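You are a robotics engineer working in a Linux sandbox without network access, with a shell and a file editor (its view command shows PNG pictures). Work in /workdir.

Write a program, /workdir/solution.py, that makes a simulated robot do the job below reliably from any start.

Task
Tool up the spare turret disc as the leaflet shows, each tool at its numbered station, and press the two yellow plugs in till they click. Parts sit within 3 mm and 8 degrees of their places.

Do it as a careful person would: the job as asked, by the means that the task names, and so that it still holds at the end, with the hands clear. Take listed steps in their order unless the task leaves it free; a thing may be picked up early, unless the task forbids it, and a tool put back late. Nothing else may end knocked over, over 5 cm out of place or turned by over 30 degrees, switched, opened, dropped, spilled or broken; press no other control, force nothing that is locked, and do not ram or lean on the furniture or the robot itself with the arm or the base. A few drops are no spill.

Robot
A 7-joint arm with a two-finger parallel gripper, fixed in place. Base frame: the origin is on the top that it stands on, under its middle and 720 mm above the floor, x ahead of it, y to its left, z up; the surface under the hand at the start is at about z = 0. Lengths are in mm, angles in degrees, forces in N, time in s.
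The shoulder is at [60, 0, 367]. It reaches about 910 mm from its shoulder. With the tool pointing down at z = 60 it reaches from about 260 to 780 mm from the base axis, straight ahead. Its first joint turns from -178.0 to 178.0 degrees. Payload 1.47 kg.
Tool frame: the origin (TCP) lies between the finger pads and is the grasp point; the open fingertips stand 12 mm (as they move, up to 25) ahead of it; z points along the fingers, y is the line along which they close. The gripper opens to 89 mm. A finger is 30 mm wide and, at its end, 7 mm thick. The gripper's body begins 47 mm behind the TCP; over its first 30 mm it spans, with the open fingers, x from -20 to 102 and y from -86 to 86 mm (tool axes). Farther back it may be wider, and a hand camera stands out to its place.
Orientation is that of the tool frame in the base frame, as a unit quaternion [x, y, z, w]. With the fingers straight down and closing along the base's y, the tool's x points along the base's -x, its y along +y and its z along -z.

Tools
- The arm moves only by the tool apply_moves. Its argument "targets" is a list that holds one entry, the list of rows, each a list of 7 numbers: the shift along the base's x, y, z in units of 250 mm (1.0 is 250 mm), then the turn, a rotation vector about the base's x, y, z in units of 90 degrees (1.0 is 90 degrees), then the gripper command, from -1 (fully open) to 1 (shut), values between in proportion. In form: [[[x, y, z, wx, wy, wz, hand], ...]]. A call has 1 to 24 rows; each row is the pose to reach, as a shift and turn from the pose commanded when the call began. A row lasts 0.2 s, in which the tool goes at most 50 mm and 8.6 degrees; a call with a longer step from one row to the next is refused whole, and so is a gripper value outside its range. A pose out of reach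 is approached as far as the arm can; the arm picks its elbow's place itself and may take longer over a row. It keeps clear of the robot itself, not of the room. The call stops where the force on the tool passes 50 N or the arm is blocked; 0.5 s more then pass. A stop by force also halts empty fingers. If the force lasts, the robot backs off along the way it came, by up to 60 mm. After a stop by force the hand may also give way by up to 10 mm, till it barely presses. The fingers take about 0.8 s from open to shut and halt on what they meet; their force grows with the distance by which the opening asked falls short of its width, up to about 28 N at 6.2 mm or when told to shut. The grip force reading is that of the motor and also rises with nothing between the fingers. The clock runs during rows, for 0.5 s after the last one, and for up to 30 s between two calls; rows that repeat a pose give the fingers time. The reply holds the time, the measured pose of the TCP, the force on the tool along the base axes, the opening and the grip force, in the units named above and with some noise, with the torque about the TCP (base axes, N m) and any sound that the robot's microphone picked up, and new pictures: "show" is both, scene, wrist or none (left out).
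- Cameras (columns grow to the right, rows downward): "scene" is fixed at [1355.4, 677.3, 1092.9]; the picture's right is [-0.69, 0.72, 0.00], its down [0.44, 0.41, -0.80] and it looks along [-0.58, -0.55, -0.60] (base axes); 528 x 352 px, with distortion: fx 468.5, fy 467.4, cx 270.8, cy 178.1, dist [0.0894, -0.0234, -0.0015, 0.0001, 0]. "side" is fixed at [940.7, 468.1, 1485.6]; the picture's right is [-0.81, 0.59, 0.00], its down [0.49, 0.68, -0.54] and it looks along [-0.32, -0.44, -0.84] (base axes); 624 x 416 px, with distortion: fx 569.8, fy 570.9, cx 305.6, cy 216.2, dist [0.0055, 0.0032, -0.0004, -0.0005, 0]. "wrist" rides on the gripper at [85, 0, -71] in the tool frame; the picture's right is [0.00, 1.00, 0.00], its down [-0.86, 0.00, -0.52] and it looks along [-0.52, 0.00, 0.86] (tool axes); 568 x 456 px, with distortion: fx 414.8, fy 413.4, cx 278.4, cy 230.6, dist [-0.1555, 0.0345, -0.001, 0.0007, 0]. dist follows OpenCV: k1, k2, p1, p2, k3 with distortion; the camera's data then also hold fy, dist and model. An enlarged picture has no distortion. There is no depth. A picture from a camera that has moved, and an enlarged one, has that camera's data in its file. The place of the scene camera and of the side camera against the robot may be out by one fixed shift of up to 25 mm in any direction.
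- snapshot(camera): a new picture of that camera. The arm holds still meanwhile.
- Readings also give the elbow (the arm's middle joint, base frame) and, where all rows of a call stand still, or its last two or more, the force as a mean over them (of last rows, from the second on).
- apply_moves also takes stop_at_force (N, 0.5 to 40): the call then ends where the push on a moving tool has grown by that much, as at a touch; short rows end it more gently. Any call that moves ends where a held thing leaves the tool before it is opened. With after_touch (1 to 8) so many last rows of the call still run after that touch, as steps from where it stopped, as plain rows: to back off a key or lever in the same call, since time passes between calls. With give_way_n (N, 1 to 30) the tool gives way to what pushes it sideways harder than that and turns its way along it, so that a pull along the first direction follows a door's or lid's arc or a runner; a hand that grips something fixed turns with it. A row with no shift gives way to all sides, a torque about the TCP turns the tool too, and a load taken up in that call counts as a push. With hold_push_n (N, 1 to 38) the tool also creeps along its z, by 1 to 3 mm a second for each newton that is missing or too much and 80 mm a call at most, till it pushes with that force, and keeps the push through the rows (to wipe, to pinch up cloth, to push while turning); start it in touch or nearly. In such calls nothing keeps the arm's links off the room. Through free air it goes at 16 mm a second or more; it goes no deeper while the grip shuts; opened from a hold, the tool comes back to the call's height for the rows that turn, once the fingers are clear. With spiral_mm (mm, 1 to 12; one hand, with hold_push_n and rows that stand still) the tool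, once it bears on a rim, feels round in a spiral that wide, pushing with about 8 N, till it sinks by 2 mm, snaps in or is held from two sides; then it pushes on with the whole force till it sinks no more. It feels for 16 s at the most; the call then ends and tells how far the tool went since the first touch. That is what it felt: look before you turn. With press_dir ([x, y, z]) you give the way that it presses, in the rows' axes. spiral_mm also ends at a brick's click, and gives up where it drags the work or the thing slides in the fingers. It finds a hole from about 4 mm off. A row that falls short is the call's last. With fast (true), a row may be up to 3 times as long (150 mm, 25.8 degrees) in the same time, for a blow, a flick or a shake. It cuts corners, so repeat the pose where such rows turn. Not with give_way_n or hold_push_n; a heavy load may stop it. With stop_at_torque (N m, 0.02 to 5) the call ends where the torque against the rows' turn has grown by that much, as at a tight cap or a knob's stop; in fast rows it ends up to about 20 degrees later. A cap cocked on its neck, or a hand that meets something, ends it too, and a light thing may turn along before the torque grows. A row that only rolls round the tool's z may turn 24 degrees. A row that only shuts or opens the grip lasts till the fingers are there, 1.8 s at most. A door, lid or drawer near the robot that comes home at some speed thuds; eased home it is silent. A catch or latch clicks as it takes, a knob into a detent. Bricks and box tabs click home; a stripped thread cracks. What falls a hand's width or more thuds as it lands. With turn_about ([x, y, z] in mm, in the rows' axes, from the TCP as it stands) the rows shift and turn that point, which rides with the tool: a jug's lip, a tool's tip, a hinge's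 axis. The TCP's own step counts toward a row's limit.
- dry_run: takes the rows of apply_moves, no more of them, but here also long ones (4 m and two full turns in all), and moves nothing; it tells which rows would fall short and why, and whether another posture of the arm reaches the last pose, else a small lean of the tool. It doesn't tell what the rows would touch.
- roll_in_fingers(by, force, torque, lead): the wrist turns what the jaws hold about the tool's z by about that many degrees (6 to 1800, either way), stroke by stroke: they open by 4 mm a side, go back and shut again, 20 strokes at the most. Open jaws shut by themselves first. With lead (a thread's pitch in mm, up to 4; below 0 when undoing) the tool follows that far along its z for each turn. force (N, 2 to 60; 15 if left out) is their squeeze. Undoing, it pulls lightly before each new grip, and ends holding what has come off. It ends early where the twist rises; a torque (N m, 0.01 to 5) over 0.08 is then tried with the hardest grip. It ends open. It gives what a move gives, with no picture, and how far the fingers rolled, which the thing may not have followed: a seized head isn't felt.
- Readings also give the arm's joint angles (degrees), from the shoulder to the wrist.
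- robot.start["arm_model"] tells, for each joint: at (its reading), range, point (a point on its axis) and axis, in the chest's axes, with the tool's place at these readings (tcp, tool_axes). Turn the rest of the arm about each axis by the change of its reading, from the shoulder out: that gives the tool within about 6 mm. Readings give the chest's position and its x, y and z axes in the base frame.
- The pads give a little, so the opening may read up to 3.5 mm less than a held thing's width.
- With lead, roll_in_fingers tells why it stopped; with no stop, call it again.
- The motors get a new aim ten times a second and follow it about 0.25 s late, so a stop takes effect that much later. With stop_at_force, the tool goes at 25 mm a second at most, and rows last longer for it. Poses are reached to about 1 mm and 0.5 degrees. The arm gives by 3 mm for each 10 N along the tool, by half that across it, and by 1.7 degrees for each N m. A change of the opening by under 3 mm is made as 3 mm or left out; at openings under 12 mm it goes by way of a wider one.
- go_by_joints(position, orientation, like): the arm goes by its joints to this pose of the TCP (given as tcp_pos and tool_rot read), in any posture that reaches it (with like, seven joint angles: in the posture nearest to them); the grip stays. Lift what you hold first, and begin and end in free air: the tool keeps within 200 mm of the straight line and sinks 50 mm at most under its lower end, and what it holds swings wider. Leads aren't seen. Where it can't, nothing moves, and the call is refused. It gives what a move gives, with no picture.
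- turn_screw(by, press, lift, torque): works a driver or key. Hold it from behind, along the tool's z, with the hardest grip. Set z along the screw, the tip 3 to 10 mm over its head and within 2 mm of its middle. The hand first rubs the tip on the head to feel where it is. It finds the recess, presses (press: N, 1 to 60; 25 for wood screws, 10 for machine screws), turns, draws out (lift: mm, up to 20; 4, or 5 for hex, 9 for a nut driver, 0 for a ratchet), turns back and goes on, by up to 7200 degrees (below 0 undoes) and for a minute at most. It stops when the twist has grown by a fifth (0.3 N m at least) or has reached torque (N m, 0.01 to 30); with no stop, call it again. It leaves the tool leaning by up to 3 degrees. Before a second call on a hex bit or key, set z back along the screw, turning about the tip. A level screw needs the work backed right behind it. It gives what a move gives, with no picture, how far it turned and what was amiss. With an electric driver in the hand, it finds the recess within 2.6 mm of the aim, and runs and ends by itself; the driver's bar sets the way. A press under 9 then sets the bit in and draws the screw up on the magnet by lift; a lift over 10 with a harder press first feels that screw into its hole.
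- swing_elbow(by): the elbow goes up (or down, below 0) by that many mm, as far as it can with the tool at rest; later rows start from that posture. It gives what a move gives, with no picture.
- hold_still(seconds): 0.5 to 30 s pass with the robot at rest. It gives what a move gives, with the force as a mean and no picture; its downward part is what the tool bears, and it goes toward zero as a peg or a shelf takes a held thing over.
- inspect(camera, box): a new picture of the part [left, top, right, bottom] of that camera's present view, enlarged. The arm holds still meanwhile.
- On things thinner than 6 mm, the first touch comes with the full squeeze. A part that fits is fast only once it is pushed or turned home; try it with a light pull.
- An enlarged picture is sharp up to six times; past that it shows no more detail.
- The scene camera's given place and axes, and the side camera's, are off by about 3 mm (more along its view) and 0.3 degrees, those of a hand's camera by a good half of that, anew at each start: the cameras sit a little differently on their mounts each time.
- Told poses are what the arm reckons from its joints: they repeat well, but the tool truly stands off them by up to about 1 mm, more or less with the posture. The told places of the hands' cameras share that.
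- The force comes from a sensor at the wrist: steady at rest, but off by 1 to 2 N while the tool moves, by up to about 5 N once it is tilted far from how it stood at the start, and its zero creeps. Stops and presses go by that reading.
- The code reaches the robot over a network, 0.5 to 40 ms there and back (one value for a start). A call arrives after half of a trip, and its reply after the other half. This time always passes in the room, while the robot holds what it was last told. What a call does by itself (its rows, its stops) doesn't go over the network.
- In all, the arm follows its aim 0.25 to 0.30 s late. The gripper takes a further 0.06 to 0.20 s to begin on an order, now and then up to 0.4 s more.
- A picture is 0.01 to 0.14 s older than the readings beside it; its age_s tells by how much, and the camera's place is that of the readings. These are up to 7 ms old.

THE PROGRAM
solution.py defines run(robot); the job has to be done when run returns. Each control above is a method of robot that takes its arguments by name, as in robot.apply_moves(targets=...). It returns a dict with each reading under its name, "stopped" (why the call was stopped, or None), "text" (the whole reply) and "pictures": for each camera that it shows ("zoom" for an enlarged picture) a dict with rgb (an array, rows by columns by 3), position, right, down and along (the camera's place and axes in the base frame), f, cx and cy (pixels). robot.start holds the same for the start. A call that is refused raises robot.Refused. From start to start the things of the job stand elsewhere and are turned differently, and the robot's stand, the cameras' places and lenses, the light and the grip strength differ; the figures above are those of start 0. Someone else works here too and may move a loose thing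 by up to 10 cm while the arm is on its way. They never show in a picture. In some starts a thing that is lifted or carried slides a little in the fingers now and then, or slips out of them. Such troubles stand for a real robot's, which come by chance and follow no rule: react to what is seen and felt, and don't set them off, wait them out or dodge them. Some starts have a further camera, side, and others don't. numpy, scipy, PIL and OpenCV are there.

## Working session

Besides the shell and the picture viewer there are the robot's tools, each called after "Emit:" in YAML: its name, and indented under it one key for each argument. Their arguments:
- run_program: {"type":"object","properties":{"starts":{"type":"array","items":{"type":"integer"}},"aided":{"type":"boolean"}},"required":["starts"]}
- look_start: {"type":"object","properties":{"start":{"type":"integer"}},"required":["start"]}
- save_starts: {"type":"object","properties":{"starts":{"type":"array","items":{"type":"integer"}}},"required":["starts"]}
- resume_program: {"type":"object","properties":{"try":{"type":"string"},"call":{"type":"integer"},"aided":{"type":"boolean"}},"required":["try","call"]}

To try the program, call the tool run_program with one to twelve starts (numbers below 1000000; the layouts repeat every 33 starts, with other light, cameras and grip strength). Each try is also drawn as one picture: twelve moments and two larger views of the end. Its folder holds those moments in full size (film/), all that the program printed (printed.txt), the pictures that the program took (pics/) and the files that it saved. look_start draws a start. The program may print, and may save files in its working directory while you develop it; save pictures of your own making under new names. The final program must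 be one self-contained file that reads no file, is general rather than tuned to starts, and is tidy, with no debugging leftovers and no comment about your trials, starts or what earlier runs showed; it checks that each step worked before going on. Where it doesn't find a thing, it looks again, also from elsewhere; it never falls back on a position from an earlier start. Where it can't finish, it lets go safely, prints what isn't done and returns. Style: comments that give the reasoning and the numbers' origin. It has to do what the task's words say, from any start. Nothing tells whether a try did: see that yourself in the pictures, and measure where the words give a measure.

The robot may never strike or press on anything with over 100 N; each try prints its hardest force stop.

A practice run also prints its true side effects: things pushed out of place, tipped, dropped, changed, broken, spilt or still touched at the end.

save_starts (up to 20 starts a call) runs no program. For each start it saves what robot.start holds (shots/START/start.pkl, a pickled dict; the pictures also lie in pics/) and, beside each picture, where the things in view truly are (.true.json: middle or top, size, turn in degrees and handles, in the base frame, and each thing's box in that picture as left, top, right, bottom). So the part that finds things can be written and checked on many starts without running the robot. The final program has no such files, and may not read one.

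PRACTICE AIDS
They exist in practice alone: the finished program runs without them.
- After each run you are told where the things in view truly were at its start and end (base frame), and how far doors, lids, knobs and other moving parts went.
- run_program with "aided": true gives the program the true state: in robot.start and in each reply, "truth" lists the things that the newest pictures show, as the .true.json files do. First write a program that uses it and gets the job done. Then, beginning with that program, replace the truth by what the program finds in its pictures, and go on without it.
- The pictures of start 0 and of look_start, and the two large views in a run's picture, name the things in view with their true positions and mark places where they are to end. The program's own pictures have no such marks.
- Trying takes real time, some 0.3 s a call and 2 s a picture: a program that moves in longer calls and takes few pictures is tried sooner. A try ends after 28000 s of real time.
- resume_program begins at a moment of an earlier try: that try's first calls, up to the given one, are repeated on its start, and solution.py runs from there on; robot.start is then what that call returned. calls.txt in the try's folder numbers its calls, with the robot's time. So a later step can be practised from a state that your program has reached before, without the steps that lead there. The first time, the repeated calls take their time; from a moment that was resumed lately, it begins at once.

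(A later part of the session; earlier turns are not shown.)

```bash
cd /workdir && cat src/60_job.py
```

```text
# ------------------------------------------------------------------- the job

@dataclass(frozen=True)
class Seat:
    """A part's place: the height of its foot when home, and that of the mouth of the hole that it goes in."""
    kind: Kind
    station: int
    foot: float
    mouth: float
    socket: "Seat" = None  # the seat of the part that has that hole; None for the disc itself

    @property
    def depth(self):
        return self.mouth - self.foot

    def __str__(self):
        return f"{self.kind.name} at station {self.station}"


def leaflet_steps():
    """The seats in the leaflet's order; the tool list tells which tool goes where."""
    tools = {5: COUNTERSINK, 1: SPOT_DRILL, 7: TAP, 3: TWIST_DRILL}  # the short ones first
    plugs = [Seat(PLUG, k, 36, DISC_TOP) for k in (4, 8)]
    squares = [Seat(SQUARE, k, 20, DISC_TOP) for k in (2, 6)]
    rounds = [Seat(ROUND, k, 20, DISC_TOP) for k in tools]
    sleeves = [Seat(SLEEVE, holder.station, 58, 84, holder) for holder in rounds]
    return plugs + squares + rounds + sleeves + [Seat(tools[s.station], s.station, 56, 96, s) for s in sleeves]


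SEATS = leaflet_steps()


class Job:
    def __init__(self, robot):
        self.arm, self.scene = Arm(robot), Scene()
        self.random = np.random.default_rng(0)
        self.surveys = 0
        self.setbacks = []  # where parts were when an attempt on them failed
        self.pressed = set()  # the seats whose plugs have clicked

    def space(self, but=None):
        return Space(self.arm.kinematics, self.scene.bodies(but))

    def go(self, tool, joints=None):
        self.arm.travel(tool, self.arm.kinematics.solve(tool[None], joints)[0][0], self.space())

    # Looking

    def survey(self):
        """Pictures of the whole bench from two arcs high above it, from other places each time."""
        shift = wrap(self.surveys * 137.5) / 12
        self.surveys += 1
        self.arm.opening = OPEN
        inner = [(way, 400, 600, 15) for way in (-135, -90, -45, 0, 45)]
        outer = [(way, 600, 560, 28) for way in range(50, -131, -30)]
        pictures = []
        for way, radius, height, pitch in inner[1:] + outer + inner[:1]:
            R = hand_rot(way + shift, pitch)
            eye = self.arm.kinematics.shoulder * [1, 1, 0] + turn(Z, way + shift) @ (radius, 0, height)
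            self.go(pose(eye - R @ CAMERA_MOUNT[:3, 3], R))
            pictures.append(self.arm.look())
        return pictures

    def study_disc(self, height):
        """Pictures of the disc from three sides."""
        self.arm.opening = OPEN
        above, pictures = self.scene.disc.pose[:3, 3] + height * Z, []
        for side in (-120, 0, 120):
            self.go(pose(above, hand_rot(heading(above - self.arm.kinematics.shoulder) + side)))
            pictures.append(self.arm.look())
        return pictures

    def get_bearings(self):
        """Finds the fixtures, the disc's numbers, the camera's true seat and the parts."""
        scene, pictures = self.scene, []
        self.arm.rise(100)
        for _ in range(3):
            pictures += self.survey()
            if scene.find_fixtures(pictures):
                break
        if not scene.disc:
            raise Trouble("the turret disc was not found")
        close = self.study_disc(250)
        disc = seat_camera(pictures[::2] + close, scene.disc, lambda: scene.windows(close, scene.disc))
        note("disc z", disc.pose[2, 3]) #dev
        scene.disc, lead = read_numbers(Body(DISC, raised(disc.pose, -disc.pose[2, 3])), close)
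        note("disc", scene.disc.pose[:3, 3], heading(scene.disc.pose[:3, 0]), lead, self.arm.camera.seat[:3, 3]) #dev
        if lead < 0.1:  # a clear reading leads by about 0.3
            scene.disc, _ = read_numbers(scene.disc, self.study_disc(200))
        scene.refit_fixtures(pictures + close)
        scene.find_parts(pictures + close, scene.cells(4))
        keep(self, "survey", pictures + close, scene.disc.middle) #dev
        report(self, "survey") #dev

    def look_closely(self, about):
        self.arm.opening = OPEN
        pictures = []
        for tool, joints in self.space().viewpoints(about, self.arm.joints, self.random):
            self.go(tool, joints)
            pictures.append(self.arm.look())
        keep(self, "close", pictures, about) #dev
        if pictures:
            self.scene.revise(pictures, about, 110)
        self.claim_seats()
        report(self, "close", about, 60) #dev

    def search(self):
        """Forgets the loose parts and looks for them afresh."""
        pictures = self.survey()
        self.scene.loose = []
        keep(self, "search", pictures, self.scene.disc.middle) #dev
        self.scene.find_parts(pictures, self.scene.cells(4))
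        report(self, "search") #dev

    def setbacks_at(self, part):
        return sum(norm((spot - part.middle)[:2]) < 40 for spot in self.setbacks)

    def find(self, kind):
        """The handiest loose part of a kind, just seen from close by; None if there is none."""
        def awkwardness(part):
            crowd = sum(norm(other.middle - part.middle) < 80 for other in self.scene.loose)
            return 3 * self.setbacks_at(part) + (part.pose[2, 2] < 0.9) + crowd + 10 * max(0.5 - part.agreement, 0)

        def candidates():
            return [body for body in self.scene.loose if body.shape is kind and self.setbacks_at(body) < 5]

        for _ in range(6):
            if not candidates():
                break
            about = min(candidates(), key=awkwardness).middle
            self.look_closely(about)
            for part in candidates():
                if norm(part.middle - about) < 40:
                    return part
        return None

    # Keeping track of the seats

    def home(self, seat):
        """The seat's part as it is to be: square holders with the tip outward."""
        T = self.scene.disc.pose @ pose(on_disc(seat.station), turn(Z, 45 * (seat.station - 1)))
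        if seat.socket:
            T[:2, 3] = self.scene.seated[seat.socket].pose[:2, 3]
        T[2, 3] = seat.foot
        return Body(seat.kind, T)

    def is_due(self, seat):
        return seat not in self.scene.seated and (not seat.socket or seat.socket in self.scene.seated)

    def claim_seats(self):
        """Counts as seated the loose parts that are seen to be home, within the task's 3 mm and 8 degrees."""
        for seat in SEATS:
            if self.is_due(seat) and (seat.kind is not PLUG or seat in self.pressed):
                home = self.home(seat)
                for part in [body for body in self.scene.loose if body.shape is seat.kind]:
                    axes = [2] if seat.kind.turned else [0, 2]
                    if norm(part.middle - home.middle) < 2.8 and angle_between(part.pose.T[axes, :3], home.pose.T[axes, :3]).max() < 6:
                        self.scene.loose.remove(part)
                        self.scene.seated[seat] = home
                        note("claimed", seat) #dev
                        break

    def doubt(self, seat):
        """Takes a seat's part and those in it for loose, till a close look has shown where they are."""
        about = self.scene.seated[seat].middle
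        for other in SEATS[SEATS.index(seat):]:
            if other.station == seat.station and other in self.scene.seated:
                self.scene.loose.append(self.scene.seated.pop(other))
        self.look_closely(about)

    def check_seats(self):
        """Looks at the whole disc once more, for a part may have been disturbed since it was seated."""
        pictures = self.study_disc(290)
        keep(self, "final", pictures, self.scene.disc.middle) #dev
        for seat in SEATS:
            part = self.scene.seated.get(seat)
            if part:
                agreement, _ = agreement_of(part, self.scene.windows(pictures, part))
                note("final", seat, agreement, truth_near(part.pose)) #dev
                if agreement < 0.15:
                    self.doubt(seat)

    # Planning

    def seat_site(self, seat, space):
        """A part is let go only when 12 mm of it are in the hole.  The hand then springs by up to 2 mm."""
        return Site(space, self.home(seat), seat.depth - 12, headroom=3.5)

    def whim(self, part):
        return lambda count: 0.3 * self.setbacks_at(part) * self.random.random(count)

    def table_sites(self, kind, space):
        """For each of a few free spots: the sites of a part standing there, or lying there in several ways."""
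        for spot in space.free_spots(self.scene.table, self.scene.disc.middle):
            poses = [pose(spot, turn(Z, yaw) @ rest) @ pose(-kind.middle) for rest in kind.rests
                     for yaw in range(0, 360, 360 if kind.turned and rest[2, 2] > 0.99 else 45) if rest[2, 2] > 0.99 or abs(rest[2, 2]) < 0.6]
            yield [Site(space, Body(kind, raised(T, -place(T, kind.corners)[:, 2].min()))) for T in poses]

    def plan(self, part, seat=None):
        """A transfer of the part to its seat or, failing that, to a spot where it can be taken better; and which it is.

        Without a seat, the part is only to be put out of the way.
        """
        space, whim = self.space(but=part), self.whim(part)
        start, end = Site(space, part), seat and self.seat_site(seat, space)
        best = direct = best_transfer(start, end, whim) if seat else Transfer(np.inf)
        least = direct.cost
        note("direct", direct.cost) #dev
        for sites in self.table_sites(part.shape, space):
            if least < (7 if best is direct else 10):
                break
            for between in sites:
                first = best_transfer(start, between, whim, min(least - 2, 9))
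                cost = first.cost + (min(best_transfer(between, end, whim).cost, 12) if seat and first.hold else 2)
                if cost < least:
                    best, least = first, cost
            note("by way of the table", best.cost, least) #dev
        return best, best is direct

    # Handling

    def pick(self, part, transfer):
        arm, reach, name = self.arm, transfer.start, part.shape.name
        grasp = inverse(reach.part.pose) @ reach.tool
        note("grasp", transfer.hold.width, grasp[:3, 3], "lean", angle_between(reach.tool[:3, 2], -Z), angle_between(transfer.end.tool[:3, 2], -Z), "gap", reach.gap, transfer.end.gap, "short", transfer.end.short, reach.joints, transfer.end.joints) #dev
        arm.opening = reach.gap
        self.go(raised(reach.tool, 80), reach.joints)
        # A last look, for the part may have been moved meanwhile.
        picture = arm.look()
        keep(self, "hover", [picture], part.middle) #dev
        windows, seen = self.scene.windows([picture], part), reach.part
        if windows:
            seen, matched, _ = fit_edges(seen, windows, (1.5, 1.5, 0, 0, 0, 2), (6, 4, 3, 2))
            agreement, area = agreement_of(seen, windows)
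            note("hover", seen.middle - part.middle, matched, agreement, area, truth_near(pose(part.middle))) #dev
            if area > 100 and agreement < 0.4 * part.agreement:
                raise Trouble(f"the {name} is no longer where it was")
        tool = seen.pose @ grasp
        arm.follow(np.array([raised(tool, 65), tool]), stop_at_force=7)
        if not arm.is_at(tool):
            raise Trouble(f"the hand met something on its way down to the {name}")
        off = place(inverse(arm.tool), tool[:3, 3]) * [1, 0, 1]
        arm.set_gap(0)
        note("gap", arm.gap, off) #dev
        if not -4 < arm.gap - transfer.hold.width < 2:  # the pads give a little
            arm.set_gap(reach.gap)
            raise Trouble(f"the fingers did not get hold of the {name}")
        self.scene.loose.remove(part)
        arm.held = Body(part.shape, pose(off) @ inverse(grasp))
        arm.rise(35)

    def see_held(self, picture):
        """Finds how the part really sits in the fingers.

        One picture hardly shows a shift along its line of sight.  So the fit is free only in what the
        part's weight can do to it: a slide downward, and a swing between the pads.
        """
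        arm, tool = self.arm, picture.hand.pose
        kind, expected = arm.held.shape, tool @ arm.held.pose
        windows = self.scene.windows([picture], Body(kind, expected))
        middle, axis = place(expected, kind.middle), tool[:3, 1]
        pinch = place(tool, (finger_tip(arm.gap) - 12) * Z)
        slide = np.concatenate([unit(axis * axis[2] - Z), np.zeros(3)])
        swung = np.concatenate([np.radians(np.cross(axis, middle - pinch)), axis])
        slack = np.column_stack([np.kron(np.eye(2), tool[:3, :3])[:, :4] * (0.8, 0.4, 0.8, 0.3), 1.5 * slide, 2 * swung])
        fits = []
        for down, angle in grid((0, 4, 8, 13), (0, -6, 6, -13, 13, -22, 22)):
            guess = Body(kind, nudged(expected, middle, down * slide + angle * swung))
            part, matched, _ = fit_edges(guess, windows, slack, (7, 5, 3, 2))
            # Only a clearly better match shows that it has moved.
            fits.append((matched + agreement_of(part, windows)[0] / 2 - 0.1 * bool(fits) - (down + abs(angle)) / 200, part))
            if len(fits) == 1: first = (matched, agreement_of(part, windows)) #dev
            if len(fits) == 1 and matched > 0.8:
                break
        _, part = max(fits, key=lambda fit: fit[0])
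        note("held", first, "choice", np.argmax([f[0] for f in fits]), max(f[0] for f in fits) - fits[0][0], "moved", part.middle - middle, rotation_vector((part.pose @ inverse(expected))[:3, :3]) @ axis, "ERR", truth_error(part)) #dev
        arm.held = Body(kind, inverse(tool) @ part.pose)
        return part

    def see_hole(self, seat, picture, part):
        """The middle of the seat's hole, as this picture shows it."""
        scene, mouth = self.scene, self.home(seat).pose[:3, 3]
        socket = scene.seated[seat.socket] if seat.socket else scene.disc
        windows = windows_on([picture], [*scene.bodies(but=socket), part], socket.middle, socket.shape.radius + 20)
        if windows:
            fitted, matched, _ = fit_edges(socket, windows, (0.8, 0.8, 0, 0, 0, 0.2), (5, 4, 3, 2))
            note("hole", place(fitted.pose @ inverse(socket.pose), mouth) - mouth, matched, agreement_of(fitted, windows)) #dev
            mouth = place(fitted.pose @ inverse(socket.pose), mouth)
        return mouth[:2]

    def insert(self, seat, transfer):
        """Puts the held part into its hole and tells whether it was felt to go right home."""
        arm, reach = self.arm, transfer.end
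        goal = reach.part.pose.copy()

        def left():
            return (arm.tool @ arm.held.pose)[2, 3] - seat.foot

        self.go(raised(goal, seat.depth + 25) @ inverse(arm.held.pose), reach.joints)
        for _ in range(4):
            for above in (10, 5):
                picture = arm.look()
                keep(self, "held", [picture], goal[:3, 3]) #dev
                goal[:2, 3] = self.see_hole(seat, picture, self.see_held(picture))
                arm.follow(raised(goal, seat.depth + above) @ inverse(arm.held.pose))
            # The part may sit otherwise than planned, and the hand have to stop elsewhere.
            site, tool = self.seat_site(seat, self.space()), goal @ inverse(arm.held.pose)
            short = site.shortfall(tool[None], transfer.hold.width, transfer.hold.width + 10, 1, False)[0]
            note("aim", (arm.tool @ arm.held.pose - goal)[:2, 3], "short", short) #dev
            if short > site.may_drop + 4:
                raise Trouble(f"the {seat.kind.name} has turned too far in the fingers")
            arm.sink(left() - (short if short > 1 else -3), 8)
            note("left", left(), truth_near(goal)) #dev
            if left() > seat.depth + 3:
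                # It has met the rim sooner than it should: it hangs that much lower than it seemed to.
                arm.held = Body(seat.kind, inverse(arm.tool) @ raised(arm.tool @ arm.held.pose, seat.depth - left()))
            elif left() > seat.depth - 4:
                arm.push(10, spiral_mm=4)
                note("left after spiral", left()) #dev
            if left() < seat.depth - 4:
                break
            arm.rise(20)
        else:
            raise Trouble(f"the {seat.kind.name} did not find its hole")
        # Twisting frees a part that sticks, and lets a square holder's pin find its hole.
        for swing_by in (3, 6):
            if seat.kind is not PLUG and left() > short + 2:
                arm.push(8, swing_by * np.array([0.5, 1, 0.5, 0, -0.5, -1, -0.5, 0, 0, 0]), give_way_n=2,
                         turn_about=((goal - arm.tool)[:3, 3] * [1, 1, 0]).tolist())
                note("left after twist", left()) #dev
        return abs(left()) < 2.5 and short <= 1

    def press(self, seat):
        """Presses a plug that stands in its hole, and tells whether it is home.

        Shut fingertips on its flat top right it if it is cocked, as long as the hand gives way sideways.
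        """
        arm, plug = self.arm, self.scene.seated[seat]
        site, top = Site(self.space(but=plug), plug), seat.foot + PLUG.length + finger_tip(0)
        tools = pose((*plug.middle[:2], top), hand_rot(np.arange(0, 360, 15)))
        joints, cost = site.space.postures(tools)
        cost += abs(joints - arm.joints).max(1) / 100 + 10 * site.shortfall(tools, 0, 0, 5, False)
        if cost.min() > 10:
            return False
        arm.opening, clicks = 0, arm.clicks
        self.go(raised(tools[cost.argmin()], 20), joints[cost.argmin()])
        arm.sink(24, 4)
        for _ in range(3 if arm.stopped else 0):
            arm.push(28, give_way_n=2)  # push fits take up to 24 N
            note("pressed", arm.tool[2, 3] - top, arm.clicks - clicks) #dev
            if arm.tool[2, 3] < top + 1.5:
                break
        # It stands 5 mm proud till it clicks.
        home = abs(arm.tool[2, 3] - top) < (2.5 if arm.clicks > clicks else 1.5)
        arm.rise(50)
        arm.set_gap(40)
        return home

    def seat_part(self, seat, transfer):
        self.pressed.discard(seat)
        felt_home = self.insert(seat, transfer)
        self.let_go(transfer.end.gap)
        part = self.scene.seated[seat] = self.home(seat)
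        if seat.kind is PLUG:
            felt_home = self.press(seat)
            self.pressed |= {seat} if felt_home else set()
        picture = self.arm.look()
        keep(self, "after", [picture], part.middle) #dev
        agreement, area = agreement_of(part, self.scene.windows([picture], part))
        note("after", felt_home, agreement, area, truth_near(part.pose)) #dev
        if not felt_home or agreement < 0.25:
            self.doubt(seat)

    def let_go(self, gap):
        self.arm.held = None
        self.arm.set_gap(gap)
        self.arm.follow(raised(self.arm.tool, 75), pace=0.5)

    def set_down(self, reach):
        arm = self.arm
        self.go(raised(reach.part.pose, 40) @ inverse(arm.held.pose), reach.joints)
        picture = arm.look()
        keep(self, "held", [picture], reach.part.middle) #dev
        self.see_held(picture)
        arm.follow(raised(reach.part.pose, 12) @ inverse(arm.held.pose))
        arm.sink(18, 4)
        self.scene.loose.append(Body(arm.held.shape, arm.tool @ arm.held.pose))
        self.let_go(reach.gap)

    def put_aside(self):
        """Sets the held part down on a free spot as it hangs, turned with the arm's first joint."""
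        arm = self.arm
        spot = next(self.space().free_spots(self.scene.table, self.scene.disc.middle))
        shoulder, T = arm.kinematics.shoulder, arm.tool @ arm.held.pose
        T = pose(spot, turn(Z, heading(spot - shoulder) - heading(T[:3, 3] - shoulder)) @ T[:3, :3]) @ pose(-arm.held.shape.middle)
        part = Body(arm.held.shape, raised(T, -place(T, arm.held.shape.corners)[:, 2].min()))
        self.set_down(Reach(part, None, None, min(arm.gap + 18, OPEN), 0))

    def clear_round(self, place, but):
        """Moves the loose part that is nearest to a place out of the way, and tells whether there was one."""
        near = [b for b in self.scene.loose if b is not but and norm((b.middle - place)[:2]) < 90]
        for other in sorted(near, key=lambda b: norm(b.middle - place)):
            transfer, _ = self.plan(other)
            if transfer.hold:
                self.pick(other, transfer)
                self.set_down(transfer.end)
                return True
        return False

    # The whole

    def attempt(self, seat, part):
        """One grasp toward getting this part into this seat."""
        home = self.home(seat)
        others = Relief([body for body in self.scene.loose if body is not part], 2)
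        if others.room(place(home.pose, seat.kind.shell)) < 0:
            self.look_closely(home.middle)
            self.clear_round(home.middle, None)
            return
        transfer, direct = self.plan(part, seat)
        if not transfer.hold:
            if not self.clear_round(part.middle, part):
                raise Trouble(f"the hand can't get at the {seat.kind.name}")
            return
        self.pick(part, transfer)
        if direct:
            self.seat_part(seat, transfer)
        else:
            self.set_down(transfer.end)

    def recover(self, trouble):
        """Gets the hand free and empty, and looks for a part that has fallen."""
        for _ in range(3):
            try:
                self.arm.rise(50)
                if self.arm.held:
                    self.put_aside()
                if trouble.fell_at is not None:
                    self.look_closely(trouble.fell_at * [1, 1, 0] + 30 * Z)
                return
            except Trouble as further:
                note("FURTHER TROUBLE", further) #dev
                trouble = further if further.fell_at is not None else trouble

    def fill(self, seat):
        searches = 0
        for _ in range(8):
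            if not self.is_due(seat):
                return
            note("====", seat) #dev
            part = None
            try:
                part = self.find(seat.kind)
                if part:
                    self.attempt(seat, part)
                elif searches < 2 and self.is_due(seat):
                    searches += 1
                    self.search()
                else:
                    return
            except Trouble as trouble:
                print(f"{seat}: {trouble}")
                note("TROUBLE", trouble) #dev
                self.setbacks += [part.middle] if part else []
                self.recover(trouble)

    def work(self):
        self.get_bearings()
        for _ in range(2):
            for seat in SEATS:
                self.fill(seat)
            self.check_seats()
            if len(self.scene.seated) == len(SEATS):
                break


def run(robot):
    job = Job(robot)
    try:
        job.work()
    except Trouble as trouble:
        print(f"Stopped: {trouble}")
        job.recover(trouble)
    missing = [str(seat) for seat in SEATS if seat not in job.scene.seated]
    print("Not done: " + ", ".join(missing) if missing else "The disc is tooled up.")
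```

```bash
cd /workdir && cat src/10_geom.py src/20_models.py
```

```text
import itertools
import re
from dataclasses import dataclass, field
from functools import cached_property, lru_cache, partial

import cv2
import numpy as np
from scipy.spatial.transform import Rotation, Slerp

# Lengths are in mm, angles in degrees, forces in N.  A pose is a 4x4 matrix.

# ------------------------------------------------------------------ geometry

X, Y, Z = np.eye(3)


def pose(at=(0, 0, 0), rot=np.eye(3)):
    """One pose, or a stack of them."""
    at = np.asarray(at, float)
    T = np.zeros((*np.broadcast_shapes(at.shape[:-1], rot.shape[:-2]), 4, 4))
    T[..., :3, :3], T[..., :3, 3], T[..., 3, 3] = rot, at, 1
    return T


def turn(axis, angle=1.0):
    """The rotation about `axis` by `angle` times its length; either may be a stack."""
    vector = np.asarray(axis, float) * np.asarray(angle, float)[..., None]
    return Rotation.from_rotvec(vector.reshape(-1, 3), degrees=True).as_matrix().reshape(*vector.shape, 3)


def rotation_vector(R):
    return Rotation.from_matrix(R).as_rotvec(degrees=True)


def swing(a, b):
    """The least rotation that takes the unit vector a to b."""
    axis = np.cross(a, b)
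    return turn(unit(axis) if norm(axis) > 1e-6 else Y, angle_between(a, b))


def inverse(T):
    back = np.swapaxes(T[..., :3, :3], -1, -2)
    return pose(-(back @ T[..., :3, 3:])[..., 0], back)


def place(T, points):
    """Points as the pose, or each pose of a stack, puts them."""
    points = np.asarray(points, float)
    if points.ndim == 1:
        return T[..., :3, :3] @ points + T[..., :3, 3]
    return points @ np.swapaxes(T[..., :3, :3], -1, -2) + T[..., None, :3, 3]


def nudged(T, about, twist):
    """The pose turned round the point `about` by the rotation vector twist[3:] and shifted by twist[:3]."""
    R = turn(twist[..., 3:])
    return pose(about + twist[..., :3] - (R @ about[..., None])[..., 0], R) @ T


def raised(T, by):
    return pose(np.multiply.outer(by, Z)) @ T


def norm(v):
    return np.sqrt(np.einsum("...k,...k", v, v))


def unit(v):
    return v / np.maximum(norm(v), 1e-9)[..., None]


def angle_between(a, b):
    return np.degrees(np.arccos(np.clip((a * b).sum(-1), -1, 1)))


def heading(v):
    return np.degrees(np.arctan2(v[..., 1], v[..., 0]))


def wrap(angle):
    return (angle + 180) % 360 - 180


def grid(*axes):
    return np.array(list(itertools.product(*axes)), float)


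def in_lots(items, size):
    """Splits an array evenly, so that what is worked out for each lot stays small."""
    return np.array_split(items, -(-len(items) // size)) if len(items) else []


def ring(radius, z, at=(0, 0), n=24):
    a = (np.arange(n) + 0.5) * 2 * np.pi / n
    return np.column_stack([at[0] + radius * np.cos(a), at[1] + radius * np.sin(a), np.full(n, z)])


def spread_directions(n):
    """Unit vectors spread evenly over the sphere, on a golden-angle spiral."""
    z, a = 1 - (2 * np.arange(n) + 1) / n, np.arange(n) * np.pi * (3 - 5 ** 0.5)
    return np.column_stack([np.sqrt(1 - z * z) * np.cos(a), np.sqrt(1 - z * z) * np.sin(a), z])


DIRECTIONS = spread_directions(160)


class Piece:
    """A convex solid: a skin over a stack of rings, each counter-clockwise from above.

    `paints` names the finish of the bottom, of each band between two rings, and of the top.
    """
    bulge = 1.0

    def __init__(self, rings, paints):
        self.rings = rings = np.asarray(rings, float)
        paints = [paints] * (len(rings) + 1) if isinstance(paints, str) else paints
        ahead = np.roll(rings, -1, axis=1)
        quads = np.stack([rings[:-1], ahead[:-1], ahead[1:], rings[1:]], axis=2)
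        self.normals = unit(np.cross(ahead[1:] - rings[:-1], rings[1:] - ahead[:-1]))
        self.caps = [unit(np.cross(r[1] - r[0], r[2] - r[1])) * s for r, s in ((rings[0], -1), (rings[-1], 1))]
        self.faces = [(rings[0][::-1], self.caps[0], paints[0]), (rings[-1], self.caps[1], paints[-1])]
        for band, normals, paint in zip(quads, self.normals, paints[1:]):
            self.faces += [(quad, normal, paint) for quad, normal in zip(band, normals)]
        self.planes = np.array([[*normal, -normal @ corners[0]] for corners, normal, _ in self.faces])
        self.paints = np.array([PAINT[paint] for *_, paint in self.faces])
        self.corners = rings.reshape(-1, 3)
        self.middle = self.corners.mean(0)
        self.radius = norm(self.corners - self.middle).max()

    def distance(self, points):
        """Signed distance; too small off the edges, which errs on the safe side."""
        return (self.planes[:, :3] @ points.reshape(-1, 3).T + self.planes[:, 3:]).max(0).reshape(points.shape[:-1])

    def cast(self, starts, rays):
        """How many of its lengths each ray goes till it meets the piece (inf if never), and each face's plane."""
        rate = self.planes[:, :3] @ np.atleast_2d(rays).T + 1e-12
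        reach = -(self.planes[:, :3] @ np.atleast_2d(starts).T + self.planes[:, 3:]) / rate
        entries = np.where(rate < 0, reach, -np.inf)
        near, far = entries.max(0), np.where(rate > 0, reach, np.inf).min(0)
        return np.where((near < far) & (near > 0), near, np.inf), entries

    def edges(self):
        """Each edge's two ends and the normals of the two faces that meet there."""
        count = self.rings.shape[1]
        around = [np.tile(self.caps[0], (count, 1)), *self.normals, np.tile(self.caps[1], (count, 1))]
        for k, corners in enumerate(self.rings):
            corners = corners + (corners - corners.mean(0)) * (self.bulge - 1)
            yield from zip(corners, np.roll(corners, -1, axis=0), around[k], around[k + 1])
        for k, normals in enumerate(self.normals):
            yield from zip(self.rings[k], self.rings[k + 1], normals, np.roll(normals, 1, axis=0))


class Lathe(Piece):
    """A convex turned solid, from its outline as (radius, height) pairs."""
    bulge = 1 / np.cos(np.pi / 24)  # puts the middles of a ring's 24 sides on the true circle

    def __init__(self, outline, paints, at=(0, 0)):
        super().__init__([ring(r, z, at) for r, z in outline], paints)
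        self.at = at
        outline = np.array(outline, float)
        out = unit(np.diff(outline, axis=0)[:, ::-1] * [1, -1])
        self.lines = [(*n, -n @ p) for n, p in zip(out, outline)]
        self.low, self.high = outline[0, 1], outline[-1, 1]

    def distance(self, points):
        r, z = np.hypot(points[..., 0] - self.at[0], points[..., 1] - self.at[1]), points[..., 2]
        d = np.maximum(self.low - z, z - self.high)
        for nr, nz, offset in self.lines:
            d = np.maximum(d, nr * r + nz * z + offset)
        return d


def prism(outline, low, high, paints):
    return Piece([[(x, y, z) for x, y in outline] for z in (low, high)], paints)


def rectangle(xs, ys, z):
    return [(xs[0], ys[0], z), (xs[1], ys[0], z), (xs[1], ys[1], z), (xs[0], ys[1], z)]


def block(xs, ys, zs, paints):
    return Piece([rectangle(xs, ys, z) for z in zs], paints)


@dataclass
class Mark:
    """A round patch on an upper face: a screw head, a chamfer or, with a depth, a hole."""
    at: tuple
    radius: float
    paint: str
    depth: float = 0

    def covers(self, points):
        off = points - self.at
        return (norm(off[..., :2]) < self.radius) & (abs(off[..., 2]) < 1)


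class Shape:
    """Convex pieces and marks, with the points on their edges and faces that pictures are matched to."""

    def __init__(self, pieces, marks=(), step=2.5):
        self.pieces, self.marks, self.step = pieces, marks, step
        self.corners = np.vstack([p.corners for p in pieces])
        self.middle = (self.corners.min(0) + self.corners.max(0)) / 2
        self.radius = norm(self.corners - self.middle).max()

    def distance(self, points):
        return np.min([p.distance(points) for p in self.pieces], axis=0)

    def hidden(self, points, ways):
        """Which points the shape itself hides from someone looking back along `ways`."""
        steps = np.geomspace(1.2, 2 * self.radius, 14)
        return self.distance(points[..., None, :] + steps[:, None] * ways[..., None, :]).min(-1) < -0.25

    def marked(self, points, paints):
        for mark in self.marks:
            paints = np.where(mark.covers(points), PAINT[mark.paint], paints)
        return paints

    def surface(self, count, paints):
        """Evenly strewn points of the outside: places, normals, paints, and the area that each stands for."""
        fans = [(corners[0], b, c, normal, np.full(3, PAINT[paint])) for piece in self.pieces
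                for corners, normal, paint in piece.faces if paint in paints for b, c in zip(corners[1:], corners[2:])]
        a, b, c, normals, paints = np.array(fans).transpose(1, 0, 2)
        areas = np.cumsum(norm(np.cross(b - a, c - a))) / 2
        along = (np.arange(count) + 0.5) / count * areas[-1]
        k = np.searchsorted(areas, along)
        out = np.sqrt((areas[k] - along) / np.diff(areas, prepend=0)[k])[:, None]
        across = (np.arange(count) * 0.618034 % 1)[:, None]
        points = a[k] + out * ((b - a)[k] + across * (c - b)[k])
        keep = self.distance(points + 0.3 * normals[k]) > 0
        paints = self.marked(points, paints[k, 0].astype(int))
        return points[keep], normals[k][keep], paints[keep], areas[-1] / count

    @cached_property
    def skin(self):
        """The surface points, and for each of DIRECTIONS the area that they show to it unhidden."""
        points, normals, paints, area = self.surface(520, set(PAINT) - {"any"})
        return points, normals, paints, area * ~np.array([self.hidden(points, way[None]) for way in DIRECTIONS])

    @cached_property
    def shell(self):
        """Points along the edges and over the faces, about 4 mm apart, for telling what it would touch."""
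        edges = [np.linspace(a, b, int(norm(b - a) / 4) + 2) for piece in self.pieces for a, b, *_ in piece.edges()]
        points = np.vstack([self.corners, *edges, self.surface(700, PAINT)[0]])
        points = points[np.unique(points // 3, axis=0, return_index=True)[1]]
        return points[self.distance(points) > -0.5]

    @cached_property
    def edge_rows(self):
        edges = [edge for piece in self.pieces if piece.faces[1][2] != "any" for edge in piece.edges()]
        for mark in self.marks:
            rim = ring(mark.radius * Lathe.bulge, mark.at[2], mark.at)
            edges += [(a, b, Z, Z) for a, b in zip(rim, np.roll(rim, -1, axis=0))]
        rows = []
        for a, b, one, other in edges:
            length = norm(b - a)
            count = int(length / self.step + 0.71) or 1
            # Facets of a round face meet at 15 degrees; they show as an edge only in outline.
            crease = not 1e-3 < angle_between(one, other) < 20
            rows += [[*(a + (b - a) * (k + 0.5) / count), *((b - a) / length), *one, *other, crease, length / count]
                     for k in range(count)]
        return np.array(rows)

    def seen_edges(self, eye):
        """Points, directions and lengths of the edges that show from `eye`, in the shape's frame."""
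        rows = self.edge_rows
        ways = unit(eye - rows[:, :3])
        one, other = (ways * rows[:, 6:9]).sum(1), (ways * rows[:, 9:12]).sum(1)
        shows = (one * other < 0) | ((rows[:, 12] > 0) & (np.maximum(one, other) > 0))
        rows, ways = rows[shows], ways[shows]
        rows = rows[~self.hidden(rows[:, :3], ways)]
        return rows[:, :3], rows[:, 3:6], rows[:, 13]


@dataclass(eq=False)
class Body:
    """A shape at a pose.  A body that has moved is replaced by a new one."""
    shape: Shape
    pose: np.ndarray
    agreement: float = 1.0  # how well the pictures bore it out
    patches: dict = field(default_factory=dict)

    @property
    def middle(self):
        return place(self.pose, self.shape.middle)

    def patch(self, margin):
        """Its height on a 1 mm grid, widened by `margin` (narrowed if below 0), and that grid's first cell."""
        if 0 not in self.patches:
            corners = place(self.pose, self.shape.corners)[:, :2]
            low, high = np.floor(corners.min(0)).astype(int), np.ceil(corners.max(0)).astype(int) + 1
            sky = 1000.0
            starts = place(inverse(self.pose), np.dstack([*np.mgrid[low[0]:high[0], low[1]:high[1]], np.full(high - low, sky)]))
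            down = -self.pose[2, :3]
            fall = np.concatenate([np.min([piece.cast(some, down)[0] for piece in self.shape.pieces], axis=0)
                                   for some in in_lots(starts.reshape(-1, 3), 4000)]).reshape(high - low).clip(max=sky)
            heights = sky - fall
            for mark in self.shape.marks:
                heights[mark.covers(starts + fall[..., None] * down)] -= mark.depth
            self.patches[0] = heights.astype(np.float32), low
        if margin not in self.patches:
            (heights, low), pad = self.patches[0], abs(margin)
            brush = cv2.getStructuringElement(cv2.MORPH_ELLIPSE, (2 * pad + 1,) * 2)
            self.patches[margin] = (cv2.dilate if margin > 0 else cv2.erode)(np.pad(heights, pad), brush), low - pad
        return self.patches[margin]


class Relief:
    """The height of some bodies over the table.

    Near things the hand only ever moves straight up and down, so whatever is above it is clear all the way.
    """

    def __init__(self, bodies, margin=0):
        patches = [body.patch(margin) for body in bodies if body.shape.corners[:, 2].max() > 0]  # all but the table
        bounds = np.array([end for patch, low in patches for end in (low, low + patch.shape)] or [(0, 0)])
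        self.low = bounds.min(0) - 1  # a rim of bare table stands for all that lies outside
        self.heights = np.zeros(bounds.max(0) + 1 - self.low, np.float32)
        for patch, low in patches:
            there = self.heights[tuple(map(slice, low - self.low, low - self.low + patch.shape))]
            np.maximum(there, patch, out=there)

    def under(self, points):
        cells = [(points[..., k] + (0.5 - self.low[k])).astype(int) for k in (0, 1)]
        return self.heights.take(np.ravel_multi_index(cells, self.heights.shape, mode="clip"))

    def room(self, points):
        """How far a cloud of points, or each of a stack, can sink before it touches."""
        return (points[..., 2] - self.under(points)).min(-1)


# -------------------------------------------------- what the things look like

# Each finish as mean and spread of its colour against the table's wood (see Picture.colours):
# first as it looks when lit from above, then in shade or on a side that mirrors the table.
FINISHES = {
    "wood": [((0.0, 0.0, 0.0), (0.13, 0.02, 0.03)), ((-0.35, 0.01, -0.02), (0.22, 0.045, 0.045))],
    "alu": [((0.42, -0.19, -0.3), (0.13, 0.04, 0.025))],
    "aluside": [((-0.3, -0.13, -0.2), (0.2, 0.07, 0.06))],
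    "paper": [((0.28, -0.14, -0.23), (0.15, 0.02, 0.02)), ((-0.3, -0.16, -0.24), (0.45, 0.06, 0.06))],
    "orange": [((0.0, 0.31, 0.2), (0.11, 0.08, 0.08)), ((-0.7, 0.42, 0.35), (0.28, 0.1, 0.13))],
    "slate": [((-0.14, -0.25, -0.34), (0.12, 0.025, 0.02))],
    "iron": [((-0.45, -0.33, -0.36), (0.18, 0.04, 0.03)), ((0.2, -0.2, -0.31), (0.25, 0.04, 0.03))],
    "dark": [((-0.95, -0.17, -0.27), (0.22, 0.04, 0.035))],
    "hole": [((-1.1, 0.1, 0.0), (0.28, 0.35, 0.35))],
    "black": [((-0.65, -0.21, -0.31), (0.32, 0.035, 0.03)), ((-1.05, -0.05, -0.14), (0.16, 0.09, 0.07))],
    "steel": [((0.0, -0.21, -0.3), (0.3, 0.04, 0.03)), ((-0.4, -0.09, -0.14), (0.17, 0.055, 0.05)),
              ((-0.3, -0.05, -0.06), (0.12, 0.04, 0.05))],
    "brass": [((0.08, -0.01, 0.45), (0.2, 0.06, 0.15)), ((-0.62, 0.11, 0.58), (0.22, 0.09, 0.17))],
    "yellow": [((0.1, -0.06, 0.55), (0.13, 0.06, 0.17)), ((-0.3, 0.05, 1.0), (0.25, 0.07, 0.3))],
    "any": [],
}
PAINT = {name: k for k, name in enumerate(FINISHES)}

# All sizes below were measured with the hand's camera and by touch.

DISC_TOP = 50.0
STATION_RADIUS, PIN_RADIUS, NUMBER_RADIUS = 90.0, 107.0, 53.0


def on_disc(station, radius=STATION_RADIUS):
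    """Stations count anticlockwise from the disc's x axis."""
    return turn(Z, 45 * (station - 1)) @ (radius, 0, DISC_TOP)


DISC = Shape([block((-114, 114), (-114, 114), (0, 8), "iron"),
              Piece([ring(135, z, n=8) for z in (8, DISC_TOP)], ["aluside", "aluside", "alu"]),
              Lathe([(36.3, DISC_TOP), (36.3, 54.2)], "alu")],
             [Mark(on_disc(k), 8.8, "any", 30) for k in range(1, 9)]
             + [Mark(on_disc(k, PIN_RADIUS), 3.5, "any", 10) for k in (2, 6)], step=6)
HOLDER_RACK = Shape([block((-128, 128), (-75.5, 75.5), (0, 36), "orange")],
                    [Mark((x, y, 36), 9, "hole", 30) for x in (-99, -33, 33, 99) for y in (-40, 40)]
                    + [Mark((x, 57 * np.sign(x), 36), 3.5, "any", 10) for x in (-99, -33, 33, 99)], step=6)
TOOL_RACK = Shape([block((-108, 108), (-62, 62), (0, 32), ["dark", "dark", "slate"])],
                  [Mark((x, y, 32), r, "hole", 26.5) for x in (-84, -28, 28, 84) for y, r in ((-36, 6.8), (36, 10.8))],
                  step=6)


def sign_board(half_width, foot, back, top, depth, toe):
    """A printed board that faces along y and leans back, with the room that its stand takes."""
    xs = (-half_width, half_width)
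    return Shape([Piece([rectangle(xs, (-3, 0), foot), rectangle(xs, (-back - 3, -back), top)], "paper"),
                  Piece([rectangle(xs, (-depth, -4), 0), rectangle(xs, (-back - 5, -back - 4), top - 2)], "any"),
                  block(xs, (-depth, toe), (0, foot), "any")], step=8)


LEAFLET = sign_board(210, 1, 152, 265, 193, 0)
TOOL_LIST = sign_board(125, 15, 107, 230, 125, 15)

# The plate that the arm stands on, the arm's foot and the mast behind it, in the base frame.
MOUNT = Shape([block((-148, 139), (-134, 221), (0, 102), "any"), Lathe([(66, 100), (66, 400)], "any", (60, 0)),
               Lathe([(50, 100), (50, 400)], "any", (-100, 170))])


@dataclass(eq=False)
class Hold:
    """Two opposite sides that the pads can take, with points half-way between the places that they touch."""
    axis: np.ndarray
    width: float
    points: np.ndarray


def round_hold(radius, low, high):
    return Hold(Y, 2 * radius, grid([0], [0], np.arange(low + 0.5, high)))


def end_hold(length, radius):
    return Hold(Z, length, ring(radius, length / 2))


class Kind(Shape):
    """A kind of loose part.  Its origin is at its foot and z runs along its axis.

    `rests` are the directions that point up when it lies or leans, as (tilt from z, heading).
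    `twins` are the turns that leave its bulk as it was: end for end or, for a block, those of a cube.
    """

    def __init__(self, name, paint, pieces, marks=(), *, holds, rests, turned=True):
        super().__init__(pieces, marks)
        self.name, self.paint, self.holds, self.turned = name, paint, holds, turned
        self.rests = [swing(turn(Z, toward) @ turn(Y, tilt) @ Z, Z) for tilt, toward in [(0, 0), *rests]]
        self.length = self.corners[:, 2].max()
        points, _, paints, _ = self.skin
        self.heart = points[paints == PAINT[paint]].mean(0)
        turns = turn(X, [180]) if turned else Rotation.create_group("O").as_matrix()
        self.twins = pose(self.heart, turns[turns.trace(axis1=1, axis2=2) < 2.9]) @ pose(-self.heart)

    def oddness(self, poses):
        """The share of its evidence that a pose forfeits: most parts stand upright, and few are between rests."""
        off = angle_between(poses[:, None, 2, :3], np.array(self.rests)[:, 2]) if not self.turned else abs(
            angle_between(poses[:, None, 2, :3], Z) - angle_between(np.array(self.rests)[:, 2], Z))
        return 0.06 * (off[:, 0] > 20) + np.minimum(off.min(1), 10) / 200


def drill(name, paint, length, point):
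    return Kind(name, paint, [Lathe([(5, 0), (6, 1), (6, length - point), (0.3, length)], paint)],
                holds=[round_hold(6, 1, length - point)], rests=[(90, 0)])


SHANK = Lathe([(6.5, 0), (8, 1.5), (8, 30)], "steel")
PLUG = Kind("plug", "yellow",
            [Lathe([(7, 0), (8, 1), (8, 14)], "yellow"), Lathe([(16, 14), (16, 18)], "yellow"),
             Lathe([(9, 18), (9, 33), (8, 34)], "yellow")],
            holds=[round_hold(9, 18, 33), round_hold(16, 14, 18), round_hold(8, 1, 14), end_hold(34, 6)],
            rests=[(60, 0), (115, 0), (180, 0)])
SQUARE = Kind("square holder", "black",
              [SHANK, block((-20, 22), (-18, 18), (30, 64), "black"), Lathe([(3, 22), (3, 30)], "steel", (17, 0)),
               block((22, 44.5), (-5.8, 5.8), (50, 62), "steel"),
               prism([(35, 0), (42.5, -4.5), (50, 0), (42.5, 4.5)], 62, 65, "brass")],
              [Mark((x, 0, 64), 4.2, "steel") for x in (-9.5, 9.5)],
              holds=[Hold(Y, 36, grid(range(-19, 22, 4), [0], range(31, 64, 4))),
                     Hold(X, 42, grid([1], range(-16, 17, 4), range(31, 64, 4))), end_hold(64, 5)],
              rests=[(90, 0), (90, 90), (90, -90), (54, 180), (55, 153), (55, -153), (180, 0)], turned=False)
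ROUND = Kind("round holder", "black",
             [SHANK, Lathe([(20, 30), (20, 62.5), (18.5, 64)], ["black", "black", "steel", "black"])],
             [Mark((0, 0, 64), 11.8, "steel"), Mark((0, 0, 64), 10.3, "black", 28)],
             holds=[round_hold(20, 30, 62), round_hold(8, 2, 30), end_hold(64, 5)], rests=[(40, 0), (90, 0), (180, 0)])
SLEEVE = Kind("sleeve", "brass",
              [Lathe([(9, 0), (10, 1), (10, 26)], "brass"), Lathe([(14, 26), (14, 37), (13, 38)], "brass")],
              [Mark((0, 0, 38), 6.6, "hole", 40)],
              holds=[round_hold(14, 26, 37), round_hold(10, 1, 26), end_hold(38, 8)], rests=[(81, 0), (180, 0)])
COUNTERSINK = Kind("countersink", "steel",
                   [Lathe([(5, 0), (6, 1), (6, 64)], "steel"),
                    Lathe([(6, 64), (12.5, 67), (12.5, 73), (0.3, 87)], "steel")],
                   holds=[round_hold(12.5, 67, 73), round_hold(6, 1, 64)], rests=[(84, 0)])
SPOT_DRILL = drill("spot drill", "steel", 79, 6)
TAP = Kind("thread tap", "black",
           [Lathe([(5, 0), (6, 1), (6, 65)], "black"), Lathe([(4.8, 65), (4.8, 76)], "black"),
            Lathe([(6, 76), (6, 98), (4.5, 102)], "black")],
           holds=[round_hold(6, 1, 98)], rests=[(90, 0)])
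TWIST_DRILL = drill("twist drill", "brass", 121, 4)
KINDS = [PLUG, SQUARE, ROUND, SLEEVE, COUNTERSINK, SPOT_DRILL, TAP, TWIST_DRILL]


@lru_cache
def hand_shape(gap):
    """The gripper at this opening, in the tool frame, up to the wrist; all but the fingers 3 mm too large."""
    tip = finger_tip(gap)
    inner, closed = gap / 2, 89 - gap
    knuckle_y, knuckle_z = 86 - 0.35 * closed, -68 + 0.38 * closed
    pieces = [block((-28, 28), (-54, 54), (-75, -44), "any"), block((-40, 40), (-54, 54), (-155, -72), "any"),
              Piece([ring(47, z, n=8) for z in (-290, -155)], "any"), block((-59, -32), (-25, 25), (-121, -77), "any"),
              block((72, 111), (-16, 16), (-102, -62), "any"), block((35, 88), (-16, 16), (-128, -82), "any")]
    for side in (1, -1):
        def span(a, b):
            return sorted((side * a, side * b))
        pieces += [block((-15, 15), span(inner, inner + 7), (tip - 38, tip), "any"),
                   block((-11, 11), span(inner + 7, inner + 14.5), (tip - 50, tip - 8), "any"),
                   Piece([rectangle((-14, 14), span(20, knuckle_y), knuckle_z - 8),
                          rectangle((-14, 14), span(inner + 3, inner + 20), tip - 38)], "any")]
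    return Shape(pieces)


def finger_tip(gap):
    """How far the tips stand ahead of the TCP: the fingers swing on 55 mm links."""
    return np.sqrt(55 ** 2 - (35.5 - (89 - gap) / 2) ** 2) - 30


def open_pads():
    """The pads of the open hand, in the tool frame; all is masked but the two edges that stand against the bench."""
    pieces = []
    for side in (1, -1):
        pieces += [block((-14.6, 15), sorted((side * 44.5, side * 46)), (-25, 10.85), "black"),
                   block((-14.59, 15), sorted((side * 45, side * 52)), (-34, 10.84), "any"),
                   block((10, 17), sorted((side * 43, side * 52)), (-34, 13), "any"),
                   block((-17, 17), sorted((side * 43, side * 52)), (-34, -19), "any")]
    return Shape(pieces, step=1.5)
```

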